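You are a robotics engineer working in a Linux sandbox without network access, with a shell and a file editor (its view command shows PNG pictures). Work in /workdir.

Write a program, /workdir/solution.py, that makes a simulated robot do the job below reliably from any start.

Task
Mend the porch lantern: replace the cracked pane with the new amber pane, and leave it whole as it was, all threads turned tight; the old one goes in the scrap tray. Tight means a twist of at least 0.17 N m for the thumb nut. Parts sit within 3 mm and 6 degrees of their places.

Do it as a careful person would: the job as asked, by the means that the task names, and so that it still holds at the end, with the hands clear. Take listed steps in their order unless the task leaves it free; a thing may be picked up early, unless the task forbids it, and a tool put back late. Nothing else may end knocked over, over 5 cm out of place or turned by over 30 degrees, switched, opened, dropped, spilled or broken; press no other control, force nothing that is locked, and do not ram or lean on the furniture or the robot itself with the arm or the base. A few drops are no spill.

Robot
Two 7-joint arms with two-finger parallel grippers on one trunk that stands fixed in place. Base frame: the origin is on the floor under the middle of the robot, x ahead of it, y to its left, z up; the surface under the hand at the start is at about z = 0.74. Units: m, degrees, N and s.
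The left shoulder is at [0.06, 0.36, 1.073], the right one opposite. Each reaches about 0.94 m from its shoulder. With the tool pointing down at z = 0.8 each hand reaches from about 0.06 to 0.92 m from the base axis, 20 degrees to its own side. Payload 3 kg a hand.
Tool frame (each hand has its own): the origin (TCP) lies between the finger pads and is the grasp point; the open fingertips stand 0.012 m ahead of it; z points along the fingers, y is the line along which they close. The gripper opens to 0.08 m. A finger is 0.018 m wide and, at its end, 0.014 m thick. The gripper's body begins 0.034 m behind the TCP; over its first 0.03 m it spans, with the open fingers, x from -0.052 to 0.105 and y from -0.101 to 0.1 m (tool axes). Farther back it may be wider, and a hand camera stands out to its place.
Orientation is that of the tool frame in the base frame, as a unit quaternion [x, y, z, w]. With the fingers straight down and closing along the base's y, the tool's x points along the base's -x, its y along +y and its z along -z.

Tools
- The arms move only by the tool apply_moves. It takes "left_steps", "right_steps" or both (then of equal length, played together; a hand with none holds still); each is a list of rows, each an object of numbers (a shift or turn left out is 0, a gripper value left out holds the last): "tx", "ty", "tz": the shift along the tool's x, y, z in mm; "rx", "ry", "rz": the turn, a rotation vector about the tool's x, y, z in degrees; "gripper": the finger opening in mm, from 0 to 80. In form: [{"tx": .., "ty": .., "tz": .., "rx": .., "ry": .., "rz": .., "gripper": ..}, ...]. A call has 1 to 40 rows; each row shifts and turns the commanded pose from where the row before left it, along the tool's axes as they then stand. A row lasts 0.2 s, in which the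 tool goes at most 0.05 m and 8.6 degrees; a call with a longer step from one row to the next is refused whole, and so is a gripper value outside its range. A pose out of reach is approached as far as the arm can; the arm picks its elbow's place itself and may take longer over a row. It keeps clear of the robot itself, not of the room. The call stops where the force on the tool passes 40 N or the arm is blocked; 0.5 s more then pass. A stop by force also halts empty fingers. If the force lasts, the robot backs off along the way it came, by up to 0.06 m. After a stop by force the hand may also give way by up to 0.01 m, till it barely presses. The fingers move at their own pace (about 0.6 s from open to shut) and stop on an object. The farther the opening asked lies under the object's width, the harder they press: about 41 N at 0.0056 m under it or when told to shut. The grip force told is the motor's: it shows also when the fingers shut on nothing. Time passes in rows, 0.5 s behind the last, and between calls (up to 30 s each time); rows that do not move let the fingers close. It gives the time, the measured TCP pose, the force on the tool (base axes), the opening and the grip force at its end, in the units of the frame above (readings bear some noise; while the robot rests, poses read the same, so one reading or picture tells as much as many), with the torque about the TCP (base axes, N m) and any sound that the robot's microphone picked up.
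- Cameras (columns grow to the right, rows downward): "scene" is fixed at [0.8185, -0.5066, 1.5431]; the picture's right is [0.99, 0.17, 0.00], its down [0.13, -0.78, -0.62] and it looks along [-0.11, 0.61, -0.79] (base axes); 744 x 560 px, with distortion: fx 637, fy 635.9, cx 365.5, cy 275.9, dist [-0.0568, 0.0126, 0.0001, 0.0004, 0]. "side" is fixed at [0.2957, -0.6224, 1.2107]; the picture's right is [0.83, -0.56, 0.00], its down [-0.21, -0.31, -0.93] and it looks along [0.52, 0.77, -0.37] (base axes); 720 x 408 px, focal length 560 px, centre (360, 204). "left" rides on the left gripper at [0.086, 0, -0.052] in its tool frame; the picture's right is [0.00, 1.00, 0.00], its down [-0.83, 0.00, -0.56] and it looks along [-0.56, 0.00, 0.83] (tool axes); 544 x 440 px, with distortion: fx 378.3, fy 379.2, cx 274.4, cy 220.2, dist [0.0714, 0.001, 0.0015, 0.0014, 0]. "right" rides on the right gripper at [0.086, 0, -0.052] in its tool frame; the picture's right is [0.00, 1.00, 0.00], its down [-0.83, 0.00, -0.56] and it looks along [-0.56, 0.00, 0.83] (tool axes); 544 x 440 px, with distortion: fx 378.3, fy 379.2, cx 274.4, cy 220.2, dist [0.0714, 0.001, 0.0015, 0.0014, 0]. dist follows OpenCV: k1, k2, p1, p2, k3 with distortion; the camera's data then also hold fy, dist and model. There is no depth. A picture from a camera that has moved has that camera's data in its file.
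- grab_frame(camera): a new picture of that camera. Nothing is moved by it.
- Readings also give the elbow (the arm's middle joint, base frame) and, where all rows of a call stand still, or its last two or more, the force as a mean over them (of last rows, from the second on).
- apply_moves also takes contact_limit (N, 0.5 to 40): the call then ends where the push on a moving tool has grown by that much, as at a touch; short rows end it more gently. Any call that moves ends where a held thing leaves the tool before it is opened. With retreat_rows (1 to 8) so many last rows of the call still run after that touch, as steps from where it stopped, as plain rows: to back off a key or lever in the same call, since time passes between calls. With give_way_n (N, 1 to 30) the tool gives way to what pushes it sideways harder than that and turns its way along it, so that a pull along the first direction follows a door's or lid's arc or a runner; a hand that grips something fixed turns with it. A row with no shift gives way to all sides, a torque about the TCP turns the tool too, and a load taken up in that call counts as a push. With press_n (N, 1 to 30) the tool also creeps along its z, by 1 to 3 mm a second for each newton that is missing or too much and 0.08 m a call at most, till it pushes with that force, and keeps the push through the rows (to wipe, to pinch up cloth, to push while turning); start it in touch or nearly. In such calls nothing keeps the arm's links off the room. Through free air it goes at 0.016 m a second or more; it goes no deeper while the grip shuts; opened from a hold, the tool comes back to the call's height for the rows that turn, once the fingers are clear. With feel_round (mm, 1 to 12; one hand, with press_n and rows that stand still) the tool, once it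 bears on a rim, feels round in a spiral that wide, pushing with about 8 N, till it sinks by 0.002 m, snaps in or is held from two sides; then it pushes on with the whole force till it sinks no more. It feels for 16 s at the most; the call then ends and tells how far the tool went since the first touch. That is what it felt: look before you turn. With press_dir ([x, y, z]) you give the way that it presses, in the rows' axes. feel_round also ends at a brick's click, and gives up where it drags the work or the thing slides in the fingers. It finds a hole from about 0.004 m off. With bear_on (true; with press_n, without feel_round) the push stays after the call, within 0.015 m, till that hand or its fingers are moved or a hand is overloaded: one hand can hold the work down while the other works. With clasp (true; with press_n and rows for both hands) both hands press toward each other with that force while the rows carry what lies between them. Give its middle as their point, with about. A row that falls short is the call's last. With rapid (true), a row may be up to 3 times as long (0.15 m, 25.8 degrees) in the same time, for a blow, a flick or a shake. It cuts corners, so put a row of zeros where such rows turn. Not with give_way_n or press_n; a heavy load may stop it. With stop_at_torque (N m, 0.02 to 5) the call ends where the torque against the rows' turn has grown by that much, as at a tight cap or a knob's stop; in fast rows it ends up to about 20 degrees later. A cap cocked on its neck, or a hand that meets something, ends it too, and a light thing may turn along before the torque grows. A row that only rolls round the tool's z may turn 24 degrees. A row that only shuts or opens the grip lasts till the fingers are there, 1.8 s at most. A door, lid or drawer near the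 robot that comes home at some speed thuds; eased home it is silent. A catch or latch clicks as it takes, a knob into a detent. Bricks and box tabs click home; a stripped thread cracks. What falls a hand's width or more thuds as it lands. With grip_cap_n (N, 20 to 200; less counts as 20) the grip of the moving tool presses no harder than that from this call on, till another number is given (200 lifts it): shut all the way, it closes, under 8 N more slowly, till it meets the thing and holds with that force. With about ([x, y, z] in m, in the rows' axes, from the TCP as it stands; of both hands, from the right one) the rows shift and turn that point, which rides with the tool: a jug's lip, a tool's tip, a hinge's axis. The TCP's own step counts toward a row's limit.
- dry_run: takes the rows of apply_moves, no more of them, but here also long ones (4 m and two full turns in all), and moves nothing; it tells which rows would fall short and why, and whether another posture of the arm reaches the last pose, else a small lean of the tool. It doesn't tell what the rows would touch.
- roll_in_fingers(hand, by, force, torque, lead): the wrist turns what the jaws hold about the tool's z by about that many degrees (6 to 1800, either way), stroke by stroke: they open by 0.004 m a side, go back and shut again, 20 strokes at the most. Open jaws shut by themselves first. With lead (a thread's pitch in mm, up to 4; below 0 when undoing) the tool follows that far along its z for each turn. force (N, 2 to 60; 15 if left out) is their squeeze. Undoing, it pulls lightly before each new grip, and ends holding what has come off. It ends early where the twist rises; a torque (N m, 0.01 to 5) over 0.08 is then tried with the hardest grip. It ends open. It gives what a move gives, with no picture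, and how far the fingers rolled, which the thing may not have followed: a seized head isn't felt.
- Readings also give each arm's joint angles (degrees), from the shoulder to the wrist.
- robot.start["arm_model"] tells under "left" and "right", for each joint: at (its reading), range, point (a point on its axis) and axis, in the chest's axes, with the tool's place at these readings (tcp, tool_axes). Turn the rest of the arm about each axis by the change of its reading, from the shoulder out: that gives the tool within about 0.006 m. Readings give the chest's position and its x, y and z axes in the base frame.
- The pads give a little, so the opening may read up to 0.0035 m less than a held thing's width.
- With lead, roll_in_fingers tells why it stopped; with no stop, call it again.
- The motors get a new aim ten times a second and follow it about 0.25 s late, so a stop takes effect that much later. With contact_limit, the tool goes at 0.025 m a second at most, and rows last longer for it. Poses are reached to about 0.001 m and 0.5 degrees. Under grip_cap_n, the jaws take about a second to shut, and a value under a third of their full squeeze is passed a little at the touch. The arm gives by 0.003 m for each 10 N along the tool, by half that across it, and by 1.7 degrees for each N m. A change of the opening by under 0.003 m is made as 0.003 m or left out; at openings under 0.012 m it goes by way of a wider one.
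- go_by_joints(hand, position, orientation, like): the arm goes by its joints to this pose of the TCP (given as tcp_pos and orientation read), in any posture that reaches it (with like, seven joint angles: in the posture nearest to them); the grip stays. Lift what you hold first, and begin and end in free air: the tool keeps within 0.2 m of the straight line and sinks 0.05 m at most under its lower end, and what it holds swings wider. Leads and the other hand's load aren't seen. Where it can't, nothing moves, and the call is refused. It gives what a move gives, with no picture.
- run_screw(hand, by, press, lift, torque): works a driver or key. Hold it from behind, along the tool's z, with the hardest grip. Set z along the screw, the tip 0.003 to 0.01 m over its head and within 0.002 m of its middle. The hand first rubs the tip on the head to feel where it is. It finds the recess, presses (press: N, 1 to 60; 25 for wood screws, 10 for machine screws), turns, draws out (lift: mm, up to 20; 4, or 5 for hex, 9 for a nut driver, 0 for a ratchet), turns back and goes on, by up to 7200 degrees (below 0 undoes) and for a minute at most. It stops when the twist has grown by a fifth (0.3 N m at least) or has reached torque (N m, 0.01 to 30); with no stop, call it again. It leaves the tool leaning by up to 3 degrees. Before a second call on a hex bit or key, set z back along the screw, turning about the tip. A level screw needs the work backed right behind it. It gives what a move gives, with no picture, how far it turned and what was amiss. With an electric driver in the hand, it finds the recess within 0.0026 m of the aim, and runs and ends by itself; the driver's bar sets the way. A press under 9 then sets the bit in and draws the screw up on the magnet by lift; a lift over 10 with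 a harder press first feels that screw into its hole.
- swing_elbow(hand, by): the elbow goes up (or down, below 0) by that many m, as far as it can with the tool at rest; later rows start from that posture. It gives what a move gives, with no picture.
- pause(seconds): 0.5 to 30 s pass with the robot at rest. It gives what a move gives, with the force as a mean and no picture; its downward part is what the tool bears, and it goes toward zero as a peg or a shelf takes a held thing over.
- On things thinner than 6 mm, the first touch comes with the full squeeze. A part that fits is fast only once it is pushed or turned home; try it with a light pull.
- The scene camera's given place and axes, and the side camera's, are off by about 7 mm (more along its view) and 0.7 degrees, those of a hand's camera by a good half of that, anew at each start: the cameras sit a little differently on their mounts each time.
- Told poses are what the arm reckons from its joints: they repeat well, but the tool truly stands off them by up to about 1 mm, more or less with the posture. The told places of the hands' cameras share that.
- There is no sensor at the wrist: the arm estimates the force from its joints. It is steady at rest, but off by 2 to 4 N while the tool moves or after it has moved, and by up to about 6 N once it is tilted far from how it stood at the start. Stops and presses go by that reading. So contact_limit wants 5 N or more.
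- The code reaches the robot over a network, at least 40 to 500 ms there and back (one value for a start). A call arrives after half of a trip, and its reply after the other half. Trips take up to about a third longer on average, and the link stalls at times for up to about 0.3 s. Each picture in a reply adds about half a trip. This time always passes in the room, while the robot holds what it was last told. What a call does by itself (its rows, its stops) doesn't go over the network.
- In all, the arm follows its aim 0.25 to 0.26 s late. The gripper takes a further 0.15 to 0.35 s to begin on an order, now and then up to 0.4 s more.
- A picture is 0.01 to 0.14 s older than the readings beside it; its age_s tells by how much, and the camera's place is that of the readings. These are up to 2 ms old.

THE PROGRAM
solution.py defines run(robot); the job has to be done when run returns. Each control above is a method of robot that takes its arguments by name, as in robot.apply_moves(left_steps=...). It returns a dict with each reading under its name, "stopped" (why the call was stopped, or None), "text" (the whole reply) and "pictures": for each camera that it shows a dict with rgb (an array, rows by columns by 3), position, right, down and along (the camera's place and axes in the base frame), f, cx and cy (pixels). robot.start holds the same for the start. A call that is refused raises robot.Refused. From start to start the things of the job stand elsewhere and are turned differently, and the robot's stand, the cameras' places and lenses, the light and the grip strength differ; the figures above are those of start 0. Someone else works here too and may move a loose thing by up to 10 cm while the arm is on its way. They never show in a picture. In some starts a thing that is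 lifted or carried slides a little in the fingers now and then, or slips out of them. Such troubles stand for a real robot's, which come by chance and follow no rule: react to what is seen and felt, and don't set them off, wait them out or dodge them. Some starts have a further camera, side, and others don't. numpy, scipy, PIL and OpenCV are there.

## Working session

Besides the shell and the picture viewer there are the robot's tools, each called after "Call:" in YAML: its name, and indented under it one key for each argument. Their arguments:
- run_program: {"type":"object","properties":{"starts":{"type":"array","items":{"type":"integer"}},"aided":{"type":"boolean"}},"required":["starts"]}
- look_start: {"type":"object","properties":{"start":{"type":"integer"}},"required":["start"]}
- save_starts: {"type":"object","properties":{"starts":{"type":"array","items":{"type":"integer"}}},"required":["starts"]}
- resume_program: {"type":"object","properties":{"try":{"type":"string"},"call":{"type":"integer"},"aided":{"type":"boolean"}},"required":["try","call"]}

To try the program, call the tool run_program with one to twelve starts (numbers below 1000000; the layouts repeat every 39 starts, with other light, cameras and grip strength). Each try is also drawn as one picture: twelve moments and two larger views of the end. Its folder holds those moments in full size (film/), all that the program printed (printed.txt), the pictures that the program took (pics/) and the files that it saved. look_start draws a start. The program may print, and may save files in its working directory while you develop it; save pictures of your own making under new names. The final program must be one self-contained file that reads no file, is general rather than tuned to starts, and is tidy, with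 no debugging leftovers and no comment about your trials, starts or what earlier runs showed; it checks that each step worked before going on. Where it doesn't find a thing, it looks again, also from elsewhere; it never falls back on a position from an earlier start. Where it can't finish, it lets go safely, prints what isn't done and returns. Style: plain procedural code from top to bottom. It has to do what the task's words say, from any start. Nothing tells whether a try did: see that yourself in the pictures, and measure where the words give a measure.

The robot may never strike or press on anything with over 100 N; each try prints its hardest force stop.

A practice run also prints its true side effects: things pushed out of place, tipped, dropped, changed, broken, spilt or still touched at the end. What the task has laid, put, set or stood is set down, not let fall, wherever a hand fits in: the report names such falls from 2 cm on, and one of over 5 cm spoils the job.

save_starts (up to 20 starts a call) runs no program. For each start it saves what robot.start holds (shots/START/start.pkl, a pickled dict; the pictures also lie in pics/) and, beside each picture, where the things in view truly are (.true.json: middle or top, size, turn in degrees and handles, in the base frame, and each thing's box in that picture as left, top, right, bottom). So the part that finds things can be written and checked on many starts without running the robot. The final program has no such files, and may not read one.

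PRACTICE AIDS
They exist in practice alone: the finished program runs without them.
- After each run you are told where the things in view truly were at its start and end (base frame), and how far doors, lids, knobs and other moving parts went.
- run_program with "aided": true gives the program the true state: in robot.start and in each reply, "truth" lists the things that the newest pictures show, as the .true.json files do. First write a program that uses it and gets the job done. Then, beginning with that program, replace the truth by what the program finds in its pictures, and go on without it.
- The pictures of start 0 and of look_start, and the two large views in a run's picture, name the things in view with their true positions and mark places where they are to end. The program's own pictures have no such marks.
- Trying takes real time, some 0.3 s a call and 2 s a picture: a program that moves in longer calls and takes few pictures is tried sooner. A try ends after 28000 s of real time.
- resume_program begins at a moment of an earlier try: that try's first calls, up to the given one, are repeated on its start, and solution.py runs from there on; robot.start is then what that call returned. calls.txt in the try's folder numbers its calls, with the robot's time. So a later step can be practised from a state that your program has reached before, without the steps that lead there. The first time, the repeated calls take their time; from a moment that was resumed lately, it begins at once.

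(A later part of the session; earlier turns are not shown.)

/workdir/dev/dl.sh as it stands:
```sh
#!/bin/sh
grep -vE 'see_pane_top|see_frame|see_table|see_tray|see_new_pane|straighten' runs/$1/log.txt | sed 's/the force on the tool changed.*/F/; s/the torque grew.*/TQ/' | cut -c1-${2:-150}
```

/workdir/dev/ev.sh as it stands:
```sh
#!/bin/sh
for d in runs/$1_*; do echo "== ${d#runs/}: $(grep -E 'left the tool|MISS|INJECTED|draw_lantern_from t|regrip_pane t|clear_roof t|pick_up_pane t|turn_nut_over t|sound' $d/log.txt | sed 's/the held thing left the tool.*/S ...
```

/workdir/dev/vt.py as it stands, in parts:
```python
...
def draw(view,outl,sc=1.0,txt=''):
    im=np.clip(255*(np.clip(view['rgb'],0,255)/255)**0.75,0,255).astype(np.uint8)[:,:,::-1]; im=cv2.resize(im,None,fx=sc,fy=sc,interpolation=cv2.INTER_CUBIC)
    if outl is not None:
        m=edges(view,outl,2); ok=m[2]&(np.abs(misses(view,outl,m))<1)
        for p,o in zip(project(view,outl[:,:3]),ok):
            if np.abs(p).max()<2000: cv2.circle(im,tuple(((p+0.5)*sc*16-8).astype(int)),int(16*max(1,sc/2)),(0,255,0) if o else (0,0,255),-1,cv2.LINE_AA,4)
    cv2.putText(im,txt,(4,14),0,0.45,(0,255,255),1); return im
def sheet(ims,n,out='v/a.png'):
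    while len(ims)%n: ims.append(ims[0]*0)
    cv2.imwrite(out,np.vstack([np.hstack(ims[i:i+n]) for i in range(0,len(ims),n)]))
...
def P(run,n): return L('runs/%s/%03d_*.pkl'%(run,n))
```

Call:
run_program:
  starts: [212,213,214,215,216,217,218,219,220,221,222,223]
  aided: false

```text
start 212: the program ran to its end; ended at 1416 s after 762 calls; force stops 0; side effects: none; picture: runs/096_start212/film.png
truly, at the start (base frame, m): amber pane middle [0.793, 0.333, 0.807], turned -4.0 degrees; amber pane middle [0.678, 0.099, 0.817], turned 0.0 degrees; amber pane middle [0.724, 0.145, 0.817], turned 90.0 degrees; amber pane middle [0.678, 0.191, 0.817], turned -180.0 degrees; lantern roof middle [0.678, 0.145, 0.905], turned -90.0 degrees; thumb nut middle [0.632, 0.191, 0.889], turned -90.0 degrees; thumb nut middle [0.724, 0.099, 0.889], turned -90.0 degrees; cracked pane middle [0.632, 0.145, 0.817], turned -90.0 degrees; scrap tray top [0.708, -0.09, 0.744], turned -90.0 degrees; scrap tray middle [0.708, -0.09, 0.752], turned -90.0 degrees; lantern frame middle [0.678, 0.145, 0.815], turned -90.0 degrees
truly, at the end (base frame, m): amber pane middle [0.632, 0.145, 0.817], turned 91.0 degrees; amber pane middle [0.725, 0.146, 0.817], turned 91.0 degrees; amber pane middle [0.678, 0.192, 0.817], turned -180.0 degrees; lantern roof middle [0.678, 0.145, 0.905], turned -90.0 degrees; thumb nut middle [0.632, 0.191, 0.889], turned 86.0 degrees; thumb nut middle [0.725, 0.1, 0.889], turned 90.0 degrees; cracked pane middle [0.725, -0.09, 0.745], turned 90.0 degrees; scrap tray top [0.708, -0.09, 0.744], turned -90.0 degrees; star knob middle [0.57, 0.645, 0.752], turned 90.0 degrees; stop peg middle [0.658, 0.568, 0.767], turned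 -90.0 degrees; aluminum fence middle [0.698, 0.517, 0.766], turned 0.0 degrees
The lantern is mended.
clock 1415.8 pics 122 cpu 75

start 213: the program ran to its end; ended at 1319 s after 714 calls; force stops 0; side effects: none; picture: runs/096_start213/film.png
truly, at the start (base frame, m): amber pane middle [0.775, 0.282, 0.807], turned -29.0 degrees; amber pane middle [0.678, 0.049, 0.817], turned 0.0 degrees; amber pane middle [0.724, 0.095, 0.817], turned 90.0 degrees; amber pane middle [0.678, 0.141, 0.817], turned -180.0 degrees; lantern roof middle [0.678, 0.095, 0.905], turned -90.0 degrees; thumb nut middle [0.632, 0.141, 0.889], turned -90.0 degrees; thumb nut middle [0.724, 0.049, 0.889], turned -90.0 degrees; cracked pane middle [0.632, 0.095, 0.817], turned -90.0 degrees; scrap tray top [0.708, -0.14, 0.744], turned -90.0 degrees; scrap tray middle [0.708, -0.14, 0.752], turned -90.0 degrees; lantern frame middle [0.678, 0.095, 0.815], turned -90.0 degrees; pine blank middle [0.698, 0.383, 0.749], turned 0.0 degrees; aluminum fence middle [0.698, 0.467, 0.766], turned 0.0 degrees; pane stand middle [0.777, 0.284, 0.755], turned -29.0 degrees; stop peg middle [0.658, 0.518, 0.767], turned -90.0 degrees; peg holder middle [0.698, 0.49, 0.75], turned -90.0 degrees
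truly, at the end (base frame, m): amber pane middle [0.632, 0.095, 0.817], turned 90.0 degrees; amber pane middle [0.678, 0.048, 0.817], turned 0.0 degrees; amber pane middle [0.725, 0.096, 0.817], turned 90.0 degrees; lantern roof middle [0.679, 0.095, 0.905], turned -90.0 degrees; thumb nut middle [0.632, 0.141, 0.889], turned 92.0 degrees; thumb nut middle [0.725, 0.049, 0.889], turned -2.0 degrees; cracked pane middle [0.725, -0.142, 0.745], turned 90.0 degrees; scrap tray top [0.708, -0.14, 0.744], turned -90.0 degrees; star knob middle [0.57, 0.595, 0.752], turned 90.0 degrees; stop peg middle [0.658, 0.518, 0.767], turned -90.0 degrees
The lantern is mended.
clock 1319.2 pics 116 cpu 69

start 214: the program ran to its end; ended at 1666 s after 960 calls; force stops 0; side effects: none; picture: runs/096_start214/film.png
truly, at the start (base frame, m): amber pane middle [0.695, 0.287, 0.807], turned -14.0 degrees; amber pane middle [0.678, 0.099, 0.817], turned 0.0 degrees; amber pane middle [0.678, 0.191, 0.817], turned -180.0 degrees; lantern roof middle [0.678, 0.145, 0.905], turned -90.0 degrees; thumb nut middle [0.632, 0.191, 0.889], turned -90.0 degrees; thumb nut middle [0.724, 0.099, 0.889], turned -90.0 degrees; cracked pane middle [0.632, 0.145, 0.817], turned -90.0 degrees; scrap tray top [0.708, -0.09, 0.744], turned -90.0 degrees; scrap tray middle [0.708, -0.09, 0.752], turned -90.0 degrees; pane stand middle [0.696, 0.29, 0.755], turned -14.0 degrees; lantern frame middle [0.678, 0.145, 0.815], turned -90.0 degrees
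truly, at the end (base frame, m): amber pane middle [0.632, 0.145, 0.817], turned -90.0 degrees; amber pane middle [0.678, 0.099, 0.817], turned 0.0 degrees; amber pane middle [0.677, 0.191, 0.817], turned -180.0 degrees; lantern roof middle [0.678, 0.145, 0.905], turned -90.0 degrees; thumb nut middle [0.631, 0.191, 0.889], turned -117.0 degrees; thumb nut middle [0.724, 0.099, 0.889], turned 87.0 degrees; cracked pane middle [0.726, -0.091, 0.745], turned 90.0 degrees; scrap tray top [0.708, -0.09, 0.744], turned -90.0 degrees; aluminum fence middle [0.698, 0.517, 0.766], turned 0.0 degrees
A part has slipped out of the left hand.
A part has slipped out of the left hand.
A part has slipped out of the left hand.
The lantern is mended.
clock 1665.9 pics 160 cpu 82

start 215: the program ran to its end; ended at 1393 s after 767 calls; force stops 0; side effects: none; picture: runs/096_start215/film.png
truly, at the start (base frame, m): amber pane middle [0.594, 0.19, 0.807], turned 7.0 degrees; amber pane middle [0.678, -0.051, 0.817], turned 0.0 degrees; amber pane middle [0.678, 0.041, 0.817], turned -180.0 degrees; lantern roof middle [0.678, -0.005, 0.905], turned -90.0 degrees; thumb nut middle [0.632, 0.041, 0.889], turned -90.0 degrees; thumb nut middle [0.724, -0.051, 0.889], turned -90.0 degrees; cracked pane middle [0.632, -0.005, 0.817], turned -90.0 degrees; scrap tray top [0.708, -0.24, 0.744], turned -90.0 degrees; pane stand middle [0.594, 0.193, 0.755], turned 7.0 degrees; aluminum fence middle [0.698, 0.367, 0.766], turned 0.0 degrees; pine blank middle [0.698, 0.283, 0.749], turned 0.0 degrees
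truly, at the end (base frame, m): amber pane middle [0.632, -0.005, 0.817], turned 91.0 degrees; amber pane middle [0.679, -0.05, 0.817], turned 1.0 degrees; amber pane middle [0.677, 0.042, 0.817], turned -179.0 degrees; lantern roof middle [0.678, -0.004, 0.905], turned -90.0 degrees; thumb nut middle [0.632, 0.041, 0.889], turned 108.0 degrees; thumb nut middle [0.724, -0.05, 0.889], turned 66.0 degrees; cracked pane middle [0.725, -0.241, 0.745], turned 90.0 degrees; scrap tray top [0.708, -0.24, 0.744], turned -90.0 degrees; star knob middle [0.57, 0.495, 0.752], turned 90.0 degrees
The lantern is mended.
clock 1393.2 pics 119 cpu 72

start 216: the program ran to its end; ended at 1477 s after 737 calls; force stops 0; side effects: none; picture: runs/096_start216/film.png
truly, at the start (base frame, m): amber pane middle [0.781, 0.274, 0.807], turned 23.0 degrees; amber pane middle [0.728, 0.049, 0.817], turned 0.0 degrees; amber pane middle [0.774, 0.095, 0.817], turned 90.0 degrees; amber pane middle [0.728, 0.141, 0.817], turned -180.0 degrees; lantern roof middle [0.728, 0.095, 0.905], turned -90.0 degrees; thumb nut middle [0.682, 0.141, 0.889], turned -90.0 degrees; thumb nut middle [0.774, 0.049, 0.889], turned -90.0 degrees; cracked pane middle [0.682, 0.095, 0.817], turned -90.0 degrees; scrap tray top [0.758, -0.14, 0.744], turned -90.0 degrees; pine blank middle [0.748, 0.383, 0.749], turned 0.0 degrees; aluminum fence middle [0.748, 0.467, 0.766], turned 0.0 degrees; pane stand middle [0.779, 0.277, 0.755], turned 23.0 degrees; stop peg middle [0.708, 0.518, 0.767], turned -90.0 degrees; scrap tray middle [0.758, -0.14, 0.752], turned -90.0 degrees; lantern frame middle [0.728, 0.095, 0.815], turned -90.0 degrees; peg holder middle [0.748, 0.49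, 0.75], turned -90.0 degrees
truly, at the end (base frame, m): amber pane middle [0.682, 0.095, 0.817], turned 90.0 degrees; amber pane middle [0.729, 0.049, 0.817], turned 0.0 degrees; amber pane middle [0.774, 0.096, 0.817], turned 90.0 degrees; amber pane middle [0.728, 0.142, 0.817], turned -180.0 degrees; lantern roof middle [0.728, 0.095, 0.905], turned -90.0 degrees; thumb nut middle [0.682, 0.141, 0.889], turned 88.0 degrees; thumb nut middle [0.774, 0.049, 0.889], turned 34.0 degrees; cracked pane middle [0.775, -0.14, 0.745], turned 90.0 degrees; scrap tray top [0.758, -0.14, 0.744], turned -90.0 degrees
The lantern is mended.
clock 1476.8 pics 118 cpu 70

start 217: the program ran to its end; ended at 1363 s after 733 calls; force stops 0; side effects: none; picture: runs/096_start217/film.png
truly, at the start (base frame, m): amber pane middle [0.663, 0.271, 0.807], turned -32.0 degrees; amber pane middle [0.678, 0.049, 0.817], turned 0.0 degrees; amber pane middle [0.724, 0.095, 0.817], turned 90.0 degrees; amber pane middle [0.678, 0.141, 0.817], turned -180.0 degrees; lantern roof middle [0.678, 0.095, 0.905], turned -90.0 degrees; thumb nut middle [0.632, 0.141, 0.889], turned -90.0 degrees; thumb nut middle [0.724, 0.049, 0.889], turned -90.0 degrees; cracked pane middle [0.632, 0.095, 0.817], turned -90.0 degrees; scrap tray top [0.708, -0.14, 0.744], turned -90.0 degrees; scrap tray middle [0.708, -0.14, 0.752], turned -90.0 degrees; aluminum fence middle [0.698, 0.467, 0.766], turned 0.0 degrees; stop peg middle [0.658, 0.518, 0.767], turned -90.0 degrees; pane stand middle [0.665, 0.274, 0.755], turned -32.0 degrees; pine blank middle [0.698, 0.383, 0.749], turned 0.0 degrees; peg holder middle [0.698, 0.49, 0.75], turned -90.0 degrees; lantern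 frame middle [0.678, 0.095, 0.815], turned -90.0 degrees
truly, at the end (base frame, m): amber pane middle [0.632, 0.095, 0.817], turned 90.0 degrees; amber pane middle [0.724, 0.096, 0.817], turned 90.0 degrees; amber pane middle [0.677, 0.142, 0.817], turned -180.0 degrees; lantern roof middle [0.678, 0.096, 0.905], turned -90.0 degrees; thumb nut middle [0.632, 0.142, 0.889], turned 124.0 degrees; thumb nut middle [0.724, 0.05, 0.889], turned 34.0 degrees; cracked pane middle [0.725, -0.142, 0.745], turned 90.0 degrees; scrap tray top [0.708, -0.14, 0.744], turned -90.0 degrees
A part has slipped out of the left hand.
A part has slipped out of the right hand.
The lantern is mended.
clock 1362.9 pics 121 cpu 70

start 218: the program ran to its end; ended at 1354 s after 706 calls; force stops 0; side effects: none; picture: runs/096_start218/film.png
truly, at the start (base frame, m): amber pane middle [0.725, 0.192, 0.807], turned -15.0 degrees; amber pane middle [0.678, -0.051, 0.817], turned 0.0 degrees; amber pane middle [0.678, 0.041, 0.817], turned -180.0 degrees; lantern roof middle [0.678, -0.005, 0.905], turned -90.0 degrees; thumb nut middle [0.632, 0.041, 0.889], turned -90.0 degrees; thumb nut middle [0.724, -0.051, 0.889], turned -90.0 degrees; cracked pane middle [0.632, -0.005, 0.817], turned -90.0 degrees; scrap tray top [0.708, -0.24, 0.744], turned -90.0 degrees; scrap tray middle [0.708, -0.24, 0.752], turned -90.0 degrees; lantern frame middle [0.678, -0.005, 0.815], turned -90.0 degrees; lantern leaflet middle [0.932, -0.077, 0.873], turned -86.0 degrees; aluminum fence middle [0.698, 0.367, 0.766], turned 0.0 degrees; stop peg middle [0.658, 0.418, 0.767], turned -90.0 degrees; pine blank middle [0.698, 0.283, 0.749], turned 0.0 degrees; pane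 stand middle [0.726, 0.195, 0.755], turned -15.0 degrees; peg holder middle [0.698, 0.39, 0.75], turned -90.0 degrees
truly, at the end (base frame, m): amber pane middle [0.632, -0.004, 0.817], turned 90.0 degrees; amber pane middle [0.677, -0.052, 0.817], turned 0.0 degrees; lantern roof middle [0.678, -0.005, 0.905], turned -90.0 degrees; thumb nut middle [0.632, 0.041, 0.889], turned 92.0 degrees; thumb nut middle [0.724, -0.051, 0.889], turned 87.0 degrees; cracked pane middle [0.725, -0.241, 0.745], turned 90.0 degrees; scrap tray top [0.708, -0.24, 0.744], turned -90.0 degrees; star knob middle [0.57, 0.495, 0.752], turned 90.0 degrees
The lantern is mended.
clock 1353.9 pics 116 cpu 68

start 219: the program ran to its end; ended at 1583 s after 763 calls; force stops 0; side effects: none; picture: runs/096_start219/film.png
truly, at the start (base frame, m): amber pane middle [0.793, 0.115, 0.807], turned 23.0 degrees; amber pane middle [0.678, -0.101, 0.817], turned 0.0 degrees; amber pane middle [0.678, -0.009, 0.817], turned -180.0 degrees; lantern roof middle [0.678, -0.055, 0.905], turned -90.0 degrees; thumb nut middle [0.632, -0.009, 0.889], turned -90.0 degrees; thumb nut middle [0.724, -0.101, 0.889], turned -90.0 degrees; cracked pane middle [0.632, -0.055, 0.817], turned -90.0 degrees; scrap tray top [0.708, -0.29, 0.744], turned -90.0 degrees; aluminum fence middle [0.698, 0.317, 0.766], turned 0.0 degrees; pine blank middle [0.698, 0.233, 0.749], turned 0.0 degrees; stop peg middle [0.658, 0.368, 0.767], turned -90.0 degrees; peg holder middle [0.698, 0.34, 0.75], turned -90.0 degrees; stop peg middle [0.738, 0.368, 0.767], turned -90.0 degrees; pane stand middle [0.792, 0.118, 0.755], turned 23.0 degrees; star knob middle [0.57, 0.445, 0.752],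 turned 90.0 degrees; lantern frame middle [0.678, -0.055, 0.815], turned -90.0 degrees
truly, at the end (base frame, m): amber pane middle [0.631, -0.054, 0.817], turned 90.0 degrees; amber pane middle [0.677, -0.101, 0.817], turned 0.0 degrees; lantern roof middle [0.678, -0.055, 0.905], turned -90.0 degrees; thumb nut middle [0.632, -0.008, 0.889], turned 105.0 degrees; thumb nut middle [0.723, -0.101, 0.889], turned 69.0 degrees; cracked pane middle [0.725, -0.29, 0.745], turned 90.0 degrees; scrap tray top [0.708, -0.29, 0.744], turned -90.0 degrees; star knob middle [0.57, 0.445, 0.752], turned 90.0 degrees
The lantern is mended.
clock 1582.4 pics 119 cpu 71

start 220: the program ran to its end; ended at 1473 s after 759 calls; force stops 2, the hardest at 45 N; side effects: none; picture: runs/096_start220/film.png
truly, at the start (base frame, m): amber pane middle [0.587, 0.176, 0.807], turned 33.0 degrees; amber pane middle [0.678, -0.001, 0.817], turned 0.0 degrees; amber pane middle [0.724, 0.045, 0.817], turned 90.0 degrees; amber pane middle [0.678, 0.091, 0.817], turned -180.0 degrees; lantern roof middle [0.678, 0.045, 0.905], turned -90.0 degrees; thumb nut middle [0.632, 0.091, 0.889], turned -90.0 degrees; thumb nut middle [0.724, -0.001, 0.889], turned -90.0 degrees; cracked pane middle [0.632, 0.045, 0.817], turned -90.0 degrees; scrap tray top [0.708, -0.19, 0.744], turned -90.0 degrees; aluminum fence middle [0.698, 0.417, 0.766], turned 0.0 degrees; stop peg middle [0.658, 0.468, 0.767], turned -90.0 degrees; pine blank middle [0.698, 0.333, 0.749], turned 0.0 degrees; pane stand middle [0.585, 0.178, 0.755], turned 33.0 degrees; peg holder middle [0.698, 0.44, 0.75], turned -90.0 degrees; scrap tray middle [0.708, -0.19, 0.752], turned -90.0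 degrees; stop peg middle [0.738, 0.468, 0.767], turned -90.0 degrees
truly, at the end (base frame, m): amber pane middle [0.632, 0.045, 0.817], turned 90.0 degrees; amber pane middle [0.724, 0.044, 0.817], turned 90.0 degrees; amber pane middle [0.678, 0.091, 0.817], turned -180.0 degrees; lantern roof middle [0.679, 0.044, 0.905], turned 90.0 degrees; thumb nut middle [0.632, 0.09, 0.889], turned 73.0 degrees; thumb nut middle [0.724, -0.001, 0.889], turned 77.0 degrees; cracked pane middle [0.725, -0.191, 0.745], turned 90.0 degrees; scrap tray top [0.708, -0.19, 0.744], turned -90.0 degrees; star knob middle [0.57, 0.545, 0.752], turned 90.0 degrees
A part has slipped out of the left hand.
The lantern is mended.
clock 1472.7 pics 125 cpu 76

start 221: the program ran to its end; ended at 1398 s after 745 calls; force stops 0; side effects: none; picture: runs/096_start221/film.png
truly, at the start (base frame, m): amber pane middle [0.711, 0.171, 0.807], turned 23.0 degrees; amber pane middle [0.678, -0.051, 0.817], turned 0.0 degrees; amber pane middle [0.678, 0.041, 0.817], turned -180.0 degrees; lantern roof middle [0.678, -0.005, 0.905], turned -90.0 degrees; thumb nut middle [0.632, 0.041, 0.889], turned -90.0 degrees; thumb nut middle [0.724, -0.051, 0.889], turned -90.0 degrees; cracked pane middle [0.632, -0.005, 0.817], turned -90.0 degrees; scrap tray top [0.708, -0.24, 0.744], turned -90.0 degrees; aluminum fence middle [0.698, 0.367, 0.766], turned 0.0 degrees; pine blank middle [0.698, 0.283, 0.749], turned 0.0 degrees; stop peg middle [0.658, 0.418, 0.767], turned -90.0 degrees; pane stand middle [0.71, 0.174, 0.755], turned 23.0 degrees; peg holder middle [0.698, 0.39, 0.75], turned -90.0 degrees; stop peg middle [0.738, 0.418, 0.767], turned -90.0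 degrees; star knob middle [0.57, 0.495, 0.752], turned 90.0 degrees; lantern frame middle [0.678, -0.005, 0.815], turned -90.0 degrees
truly, at the end (base frame, m): amber pane middle [0.632, -0.005, 0.817], turned 90.0 degrees; amber pane middle [0.679, -0.051, 0.817], turned 0.0 degrees; amber pane middle [0.678, 0.042, 0.817], turned -180.0 degrees; lantern roof middle [0.678, -0.004, 0.905], turned -90.0 degrees; thumb nut middle [0.632, 0.041, 0.889], turned 81.0 degrees; thumb nut middle [0.725, -0.05, 0.889], turned 51.0 degrees; cracked pane middle [0.726, -0.241, 0.745], turned 90.0 degrees; scrap tray top [0.709, -0.24, 0.744], turned -90.0 degrees
The lantern is mended.
clock 1397.5 pics 122 cpu 70

start 222: the program ran to its end; ended at 1293 s after 738 calls; force stops 0; side effects: none; picture: runs/096_start222/film.png
truly, at the start (base frame, m): amber pane middle [0.71, 0.124, 0.807], turned -14.0 degrees; amber pane middle [0.728, -0.101, 0.817], turned 0.0 degrees; amber pane middle [0.728, -0.009, 0.817], turned -180.0 degrees; lantern roof middle [0.728, -0.055, 0.905], turned -90.0 degrees; thumb nut middle [0.682, -0.009, 0.889], turned -90.0 degrees; thumb nut middle [0.774, -0.101, 0.889], turned -90.0 degrees; cracked pane middle [0.682, -0.055, 0.817], turned -90.0 degrees; scrap tray top [0.758, -0.29, 0.744], turned -90.0 degrees; pane stand middle [0.711, 0.127, 0.755], turned -14.0 degrees; pine blank middle [0.748, 0.233, 0.749], turned 0.0 degrees; aluminum fence middle [0.748, 0.317, 0.766], turned 0.0 degrees; stop peg middle [0.708, 0.368, 0.767], turned -90.0 degrees; lantern frame middle [0.728, -0.055, 0.815], turned -90.0 degrees; peg holder middle [0.748, 0.34, 0.75], turned -90.0 degrees; star knob middle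 [0.62, 0.445, 0.752], turned 90.0 degrees
truly, at the end (base frame, m): amber pane middle [0.681, -0.055, 0.817], turned 90.0 degrees; amber pane middle [0.727, -0.009, 0.817], turned -180.0 degrees; lantern roof middle [0.728, -0.056, 0.905], turned -90.0 degrees; thumb nut middle [0.681, -0.009, 0.889], turned 91.0 degrees; thumb nut middle [0.774, -0.101, 0.889], turned 96.0 degrees; cracked pane middle [0.775, -0.296, 0.745], turned 90.0 degrees; scrap tray top [0.758, -0.29, 0.744], turned -90.0 degrees
The lantern is mended.
clock 1292.9 pics 117 cpu 69

start 223: the program ran to its end; ended at 1229 s after 707 calls; force stops 0; side effects: none; picture: runs/096_start223/film.png
truly, at the start (base frame, m): amber pane middle [0.606, 0.276, 0.807], turned -26.0 degrees; amber pane middle [0.678, 0.049, 0.817], turned 0.0 degrees; amber pane middle [0.678, 0.141, 0.817], turned -180.0 degrees; lantern roof middle [0.678, 0.095, 0.905], turned -90.0 degrees; thumb nut middle [0.632, 0.141, 0.889], turned -90.0 degrees; thumb nut middle [0.724, 0.049, 0.889], turned -90.0 degrees; cracked pane middle [0.632, 0.095, 0.817], turned -90.0 degrees; scrap tray top [0.708, -0.14, 0.744], turned -90.0 degrees; pane stand middle [0.607, 0.279, 0.755], turned -26.0 degrees; lantern frame middle [0.678, 0.095, 0.815], turned -90.0 degrees; scrap tray middle [0.708, -0.14, 0.752], turned -90.0 degrees; pine blank middle [0.698, 0.383, 0.749], turned 0.0 degrees; aluminum fence middle [0.698, 0.467, 0.766], turned 0.0 degrees; stop peg middle [0.658, 0.518, 0.767], turned -90.0 degrees; peg holder middle [0.698, 0.49, 0.75], turned -90.0 degrees; stop peg middle [0.738, 0.518, 0.767], turned -90.0 degrees
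truly, at the end (base frame, m): amber pane middle [0.633, 0.096, 0.817], turned 90.0 degrees; amber pane middle [0.678, 0.143, 0.817], turned -180.0 degrees; lantern roof middle [0.679, 0.096, 0.905], turned -89.0 degrees; thumb nut middle [0.633, 0.142, 0.889], turned 86.0 degrees; thumb nut middle [0.725, 0.05, 0.889], turned 58.0 degrees; cracked pane middle [0.725, -0.141, 0.745], turned 90.0 degrees; scrap tray top [0.708, -0.14, 0.744], turned -90.0 degrees; stop peg middle [0.658, 0.518, 0.767], turned -90.0 degrees
The lantern is mended.
clock 1228.9 pics 117 cpu 68
```

```bash
cd /workdir && sh dev/ev.sh 096; sh dev/dl.sh 096_start220 140 | awk '/> take_roof_off/,/> put_nuts_on/' | head -120
```

```text
== 096_start212: 
== 096_start213: 
== 096_start214:  grasp MISS t152 [0.4443 0.0973 0.9664] w0.0637; ! t619 l [0.5750 0.1058 1.0292] y-86 w0.0 SLIP; > pick_up_pane t654 [0.5750 0.1058 1.0292] False; ! t1081 l [0.4337 0.3082 0.8665] y-45 w0.0 SLIP; > clear_roof t1081; > turn_nut_over t1128 False; > turn_nut_over t1198 True; ! t1284 l [0.4494 0.1656 0.9598] y28 w0.0 SLIP; > clear_roof t1284;
== 096_start215: 
== 096_start216: 
== 096_start217:  ! t481 l [0.3744 0.2665 0.7972] y-0 w0.0 SLIP; > clear_roof t484; ! t539 r [0.3611 -0.1100 0.9336] y66 w0.0 SLIP;
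== 096_start218: 
== 096_start219: 
== 096_start220:  grasp MISS t786 [0.3634 -0.1601 0.8283] w0.0638; ! t830 l [0.3195 -0.2465 0.8852] y38 w0.0 SLIP;
== 096_start221: 
== 096_start222: 
== 096_start223: 
> take_roof_off t538
 see_roof #47 [0.4441 0.0233 0.8781 -179.4] q0.95
 free_place #48 [0.3625 -0.1603]
 > park_roof t550 [0.3625 -0.1603]
  see_roof #49 [0.4441 0.0234 0.8783 -179.4] q0.91
  see_roof #50 [0.4444 0.0231 0.8784 -179.4] q0.92
  grasp ok t570 [0.4443 0.0232 0.9155] w0.0328
   ! t586 r [0.3631 -0.1590 0.7777] y66 w0.0328 F
  set_down #50 True
  see_roof #51 [0.3628 -0.1596 0.7400 -178.7] q0.81
  see_roof #52 [0.3633 -0.1594 0.7401 -178.8] q0.77
> scrap_old_pane t597
 see_cracks #55 0.1206
 > fetch_pane t613 [0.4441 0.0233 0.8780 -179.4] True
  see_cracks #57 0.1214
  grasp ok t637 [0.4897 0.0236 0.8587] w0.0025
 fetch_pane #58 [0.0000 0.0000 0.1010]
 held_pane #60 [-0.0001 0.0003 0.1010]
 > lay_in_tray t648 right [0.7075 -0.1919 0.7400 -0.0681] 0.101
  ! t654 r [0.7494 -0.1916 0.8415] y90 w0.0025 F
 lies_in_tray #61 True q0.52
> fit_new_pane t676
 > take_new_pane t684
  grasp ok t707 [0.5872 0.1728 0.8424] w0.0025
 take_new_pane #66 [-0.0005 0.0010 0.0944]
 held_pane #67 [-0.0007 -0.0006 0.0944]
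 > lower_into_slots t714 left [-0.0007 -0.0006 0.0944]
 lower_into_slots #69 True
  see_cracks #71 0
 pane_is_seated #71 True
> put_roof_on t756
 see_roof #72 [0.3629 -0.1593 0.7400 -178.6] q0.84
 see_roof #73 [0.3631 -0.1594 0.7401 -178.8] q0.79
 see_roof #75 None q0.60
 grasp MISS t786 [0.3634 -0.1601 0.8283] w0.0638
 see_roof #76 [0.3189 -0.2477 0.7401 -179.4] q0.92
 see_roof #77 [0.3192 -0.2468 0.7401 -179.3] q0.81
 see_roof #79 [0.3196 -0.2471 0.7404 -179.3] q0.90
 grasp ok t828 [0.3195 -0.2470 0.7782] w0.033
 ! t830 l [0.3195 -0.2465 0.8852] y38 w0.0 the held thing left the tool; the commanded pose is 
 see_roof #80 [0.3214 -0.2479 0.7400 -361.1] q0.80
 see_roof #81 [0.3213 -0.2480 0.7400 -361.1] q0.89
 see_roof #83 [0.3214 -0.2482 0.7406 -361.2] q0.92
 grasp ok t860 [0.3218 -0.2482 0.7783] w0.0329
 see_held_roof #84 [0.4445 0.0227 0.9220 -539.3]
 ! t872 l [0.4440 0.0238 0.9162] y-139 w0.0329 F
 see_roof #85 [0.4452 0.0234 0.8771 -539.1] q0.93
 see_stud #86 [0.4914 -0.0229 0.8910]
 see_stud #87 [0.3977 0.0675 0.8910]
> put_nuts_on t898
```

```bash
cd /workdir && grep -n -E '^ *!|straighten' runs/096_start220/log.txt | grep -v -E 'the torque grew' | cut -c1-190
```

```text
6:  straighten l 4.2s [  8  32  25  88 -15  62 -54] [ 26  28   1  85   0  67 -62] [ 1.  0. 46.] 
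13:  ! t81 l [0.4439 0.0237 0.9275] y-85 w0.033 the force on the tool passed its limit at 45 N (the 
17:  ! t113 l [0.4434 0.0237 0.9254] y-87 w0.0329 the force on the tool passed its limit at 42 N (the 
26: straighten l 4.4s [  6  -9  42 124   7  63  44] [ 48  -7   1 125   0  62  49] [-0.  0.  0.] 
44:  straighten l 4.5s [ 93  -3 -51 132  -3  49  44] [ 43  -4  -1 130   0  54  42] [ 0.  0. 33.] 
51:  ! t378 l [0.4321 0.2643 0.7556] y0 w0.023 the force on the tool changed by as much as was aske
56:  straighten l 3.3s [ 58 -58 -33 156 -28  78  45] [ 25 -49  -6 158  -5  71  23] [-0.  0. -0.] 
61:   straighten l 3.6s [  89   -8  -49  146   -9   39 -122] [  41  -15    0  141    0   53 -129] [-0.  0. 92.] 
70:  ! t535 l [0.4833 0.3196 0.7560] y-0 w0.023 the force on the tool changed by as much as was aske
76:  straighten r 3.8s [ 18 -53  22 158  18  74  26] [ 41 -50   2 158   2  71  42] [-1. -0. -0.] 
80:   ! t586 r [0.3631 -0.1590 0.7777] y66 w0.0328 the force on the tool changed by as much as was aske
83:  straighten r 3.2s [ 28 -53  17 164  14  67  33] [ 44 -51   1 165   1  66  44] [-0.  0. -0.] 
98:  ! t654 r [0.7494 -0.1916 0.8415] y90 w0.0025 the force on the tool changed by as much as was aske
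159: straighten r 4.1s [ 17 -18 -42 125 -13  69 -19] [-29 -13   0 125   0  67 -29] [-0. -1.  0.] 
161: straighten r 3.8s [  5 -61  37 162  33  76  16] [ 38 -51   7 165   6  66  41] [-0.  1.  1.] 
167: straighten r 3.3s [ 29 -52  16 164  14  67  34] [ 44 -50   1 165   1  66  45] [-0. -0. -0.] 
169: straighten l 7.2s [-54 -44 114 102  45  65  45] [ 70  18   2 100  -1  62  72] [-0. -1. 68.] 
173: ! t830 l [0.3195 -0.2465 0.8852] y38 w0.0 the held thing left the tool; the commanded pose is 
180: ! t872 l [0.4440 0.0238 0.9162] y-139 w0.0329 the force on the tool changed by as much as was aske
181: straighten r 3.7s [ 30 -23 -54 125 -20  70 -14] [-33 -13   3 126   1  67 -30] [ 0. -0. -0.] 
183: straighten r 6.1s [-10  -1  57 126   1  55  46] [ 10  -1  36 126   1  55  46] [ 1. -0.  1.] 
187: straighten r 3.8s [ 16  17  40 119 -14  49 -26] [ 52   8   2 115   0  57 -35] [ 0.  0. 70.] 
198:  ! t958 l [0.3970 0.0681 0.9024] y58 w0.023 the force on the tool changed by as much as was aske
242:   straighten l 3.3s [ 10 -24  32 144  15  57  32] [ 42 -20   2 144   1  56  43] [-0.  0.  1.] 
249:  ! t1198 l [0.4507 -0.0514 0.9050] y53 w0.0217 the force on the tool changed by as much as was aske
250:  ! t1215 l [0.4537 -0.0517 0.9024] y52 w0.0216 feel
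```

```bash
cd /workdir && sed -n 1,32p runs/096_start220/log.txt | cut -c1-170; ls runs/096_start220/film; ls runs/096_start220/*.pkl | head -20; cat dev/vt.py
```

```text
> bring_lantern_near t0
 see_roof #1 [0.6769 0.0412 0.8844 0.1987] q0.80
 see_roof #2 [0.6769 0.0410 0.8841 0.1729] q0.92
 > calibrate t14 left
  see_roof #3 [0.6768 0.0410 0.8841 0.1711] q0.89
  straighten l 4.2s [  8  32  25  88 -15  62 -54] [ 26  28   1  85   0  67 -62] [ 1.  0. 46.] 
  solve_mount #9 ([0.0026 -0.0034 0.0054 -0.1261 0.2535 0.4183],[0.6775 0.0447 0.8780 -0.0478])
 free_place #10 [0.4425 0.0247]
 > move_lantern t53 [0.4425 0.0247 0.8780 -0.0478]
  see_roof #11 [0.6773 0.0448 0.8780 -0.0593] q0.90
  see_roof #12 [0.6774 0.0449 0.8782 -0.0202] q0.84
  grasp ok t68 [0.6777 0.0454 0.9158] w0.0329
  ! t81 l [0.4439 0.0237 0.9275] y-85 w0.033 the force on the tool passed its limit at 45 N (the 
  see_roof #13 [0.4533 0.0250 0.8779 -1.3726] q0.90
  see_roof #14 [0.4538 0.0248 0.8781 -1.2673] q0.84
  grasp ok t102 [0.4536 0.0248 0.9158] w0.0329
  ! t113 l [0.4434 0.0237 0.9254] y-87 w0.0329 the force on the tool passed its limit at 42 N (the 
  see_roof #15 [0.4432 0.0242 0.8781 -0.5081] q0.90
 > calibrate t119 right
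  see_roof #16 [0.4473 0.0188 0.8731 -0.3231] q0.93
  solve_mount #22 ([0.0048 0.0001 -0.0063 0.1181 0.0486 0.2731],[0.4436 0.0239 0.8780 -0.5284])
 > calibrate t156 left
  see_roof #23 [0.4428 0.0242 0.8779 -0.4983] q0.91
  solve_mount #29 ([0.0026 -0.0032 0.0053 -0.1274 0.2662 0.3944],[0.4432 0.0244 0.8780 -0.3860])
> find_cracked_pane t188
 straighten l 4.4s [  6  -9  42 124   7  63  44] [ 48  -7   1 125   0  62  49] [-0.  0.  0.] 
 see_roof #30 [0.4431 0.0243 0.8781 -0.4612] q0.93
 see_cracks #31 0.1247
 > move_lantern t196 [0.4425 0.0247 0.8780 180.0]
  see_roof #32 [0.4432 0.0243 0.8780 -0.4514] q0.93
  see_roof #33 [0.4431 0.0244 0.8782 -0.4526] q0.86
  grasp ok t206 [0.4428 0.0245 0.9159] w0.0329
00_0s.png
01_44s.png
02_100s.png
03_147s.png
04_238s.png
05_337s.png
06_524s.png
07_720s.png
08_896s.png
09_1046s.png
10_1290s.png
11_1473s.png
runs/096_start220/001_find_lantern.pkl
runs/096_start220/002_find_lantern.pkl
runs/096_start220/003_find_lantern.pkl
runs/096_start220/004_calibrate.pkl
runs/096_start220/005_calibrate.pkl
runs/096_start220/006_calibrate.pkl
runs/096_start220/007_calibrate.pkl
runs/096_start220/008_calibrate.pkl
runs/096_start220/009_calibrate.pkl
runs/096_start220/010_free_place.pkl
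runs/096_start220/011_find_lantern.pkl
runs/096_start220/012_grasp_knob.pkl
runs/096_start220/013_find_lantern.pkl
runs/096_start220/014_grasp_knob.pkl
runs/096_start220/015_find_lantern.pkl
runs/096_start220/016_find_lantern.pkl
runs/096_start220/017_calibrate.pkl
runs/096_start220/018_calibrate.pkl
runs/096_start220/019_calibrate.pkl
runs/096_start220/020_calibrate.pkl
import sys,glob,pickle,time,numpy as np,cv2
exec(open('src/motion.py').read()); exec(open('src/vision.py').read()); exec(open('src/things.py').read())
np.set_printoptions(precision=2,suppress=True,linewidth=200)
def load(f,mount=np.zeros(6)):
    d=pickle.load(open(f,'rb')); h,p=list(d['pictures'].items())[0]
    return developed(p,mount),d,h
def tr(d,name): return [t for t in d['truth'] if t['name']==name and 'centre' in t]
def draw(view,outl,sc=1.0,txt=''):
    im=np.clip(255*(np.clip(view['rgb'],0,255)/255)**0.75,0,255).astype(np.uint8)[:,:,::-1]; im=cv2.resize(im,None,fx=sc,fy=sc,interpolation=cv2.INTER_CUBIC)
    if outl is not None:
        m=edges(view,outl,2); ok=m[2]&(np.abs(misses(view,outl,m))<1)
        for p,o in zip(project(view,outl[:,:3]),ok):
            if np.abs(p).max()<2000: cv2.circle(im,tuple(((p+0.5)*sc*16-8).astype(int)),int(16*max(1,sc/2)),(0,255,0) if o else (0,0,255),-1,cv2.LINE_AA,4)
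    cv2.putText(im,txt,(4,14),0,0.45,(0,255,255),1); return im
def sheet(ims,n,out='v/a.png'):
    while len(ims)%n: ims.append(ims[0]*0)
    cv2.imwrite(out,np.vstack([np.hstack(ims[i:i+n]) for i in range(0,len(ims),n)]))
def tpose(t,dz): return np.array([*t['centre'][:2],t['centre'][2]-dz,t['yaw']+90.])
def calib(run,ROOF,verbose=False):
    fs=sorted(glob.glob(run+'/*_mend.pkl'))[3:]; M={}
    for h in('left','right'):
        L=[load(f) for f in fs]; L=[l for l in L if l[2]==h]
        if not L: continue
        T=tpose(tr(L[0][1],'lantern roof')[0],0.027)
        ps=[match(l[0],ROOF,T,0.012,4,0.004)[0] for l in L]
        m,p=solve_mount([l[0] for l in L],ROOF,ps,np.zeros(6)); M[h]=m; M[h+'p']=p
        if verbose:
            e=np.array([fit(mounted(l[0],m),ROOF,p,0.004)[0]-p for l in L])*[1000,1000,1000,1]
            print(run[5:],h[0],m*[1000,1000,1000,1,1,1],'err',(p-T)[[0,1,3]]*[1000,1000,1],'scatter',np.abs(e).max(0))
    return M
def mm_off(v,O,reach=5):
    m=edges(v,O,reach); n=np.cross(O[:,3:6],UP); g=((project(v,O[:,:3]+0.001*n)-project(v,O[:,:3]))*m[1]).sum(1)
    return np.where(m[2],-misses(v,O,m)/g,np.nan)
MM=pickle.load(open('dev/mounts.pkl','rb'))
def loadc(f):
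    v,d,h=load(f); return mounted(v,MM[f.rsplit('/',1)[0],h]),d,h
def L(f):
    if '*' in f: f=sorted(glob.glob(f))[0]
    d=pickle.load(open(f,'rb')); h,p=list(d['pictures'].items())[0]
    return developed(p,d['mount']),d,h
def P(run,n): return L('runs/%s/%03d_*.pkl'%(run,n))
```

```bash
cd /workdir && python - <<'E'
exec(open('dev/vt.py').read())
for n in (11,12,13,14,15):
    v,d,h=P('096_start220',n); print(n,h,d['clock'],np.round(d[h+'_tcp_pos'],3),np.round(d[h+'_joint angles']),np.round(d[h+'_elbow'],2),d[h+'_wrist_force'], np.round(d['right_tcp_pos'],2))
ims=[cv2.resize(cv2.imread('runs/096_start220/film/'+f),(560,420)) for f in ('01_44s.png','02_100s.png')]
ims+=[cv2.resize(draw(P('096_start220',n)[0],None,1,str(n)),(560,420)) for n in (10,13)]
sheet(ims,2)
E
sed -n 20,50p runs/096_start220/calls.txt | tr '\n' ';'
```

```text
11 left 56.6 [0.67 0.05 0.99] [31. 29. -5. 90.  3. 62. 26.] [0.26 0.25 1.31] [-0.2, -0.7, -0.6] [ 0.48 -0.6   1.12]
12 left 60.9 [0.68 0.04 0.97] [ 20.  31.   9.  90.  -6.  59. -55.] [0.28 0.27 1.3 ] [0.3, -0.4, 0.9] [ 0.48 -0.6   1.12]
13 left 88.7 [0.44 0.02 1.  ] [ 25.  -1.  16. 132.   0.  50.  42.] [0.12 0.31 1.39] [-0.4, -0.1, -0.2] [ 0.48 -0.6   1.12]
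14 left 92.8 [0.45 0.02 0.97] [ 24.   3.  17. 132.  -1.  45. -48.] [0.14 0.3  1.38] [-1.4, 0.8, 0.6] [ 0.48 -0.6   1.12]
15 left 118.8 [0.44 0.02 1.  ] [ 24.  -2.  18. 132.   1.  49.  41.] [0.11 0.31 1.39] [-1.2, -0.4, 0.1] [ 0.48 -0.6   1.12]
20 44.2 s grab_frame;21 48.5 s apply_moves;22 48.8 s grab_frame;23 53.0 s apply_moves;24 53.3 s grab_frame;25 56.6 s apply_moves;26 56.9 s grab_frame;27 60.9 s apply_moves;28 61.2 s grab_frame;29 63.0 s apply_moves;30 66.1 s apply_moves;31 68.2 s apply_moves;32 69.4 s apply_moves;33 74.1 s apply_moves;34 75.1 s apply_moves;35 76.0 s apply_moves;36 77.0 s apply_moves;37 78.0 s apply_moves;38 78.9 s apply_moves;39 79.9 s apply_moves;40 81.0 s apply_moves;41 82.3 s apply_moves;42 84.1 s apply_moves;43 85.5 s apply_moves;44 88.7 s apply_moves;45 89.0 s grab_frame;46 92.8 s apply_moves;47 93.1 s grab_frame;48 95.0 s apply_moves;49 96.3 s apply_moves;50 97.2 s apply_moves;
```

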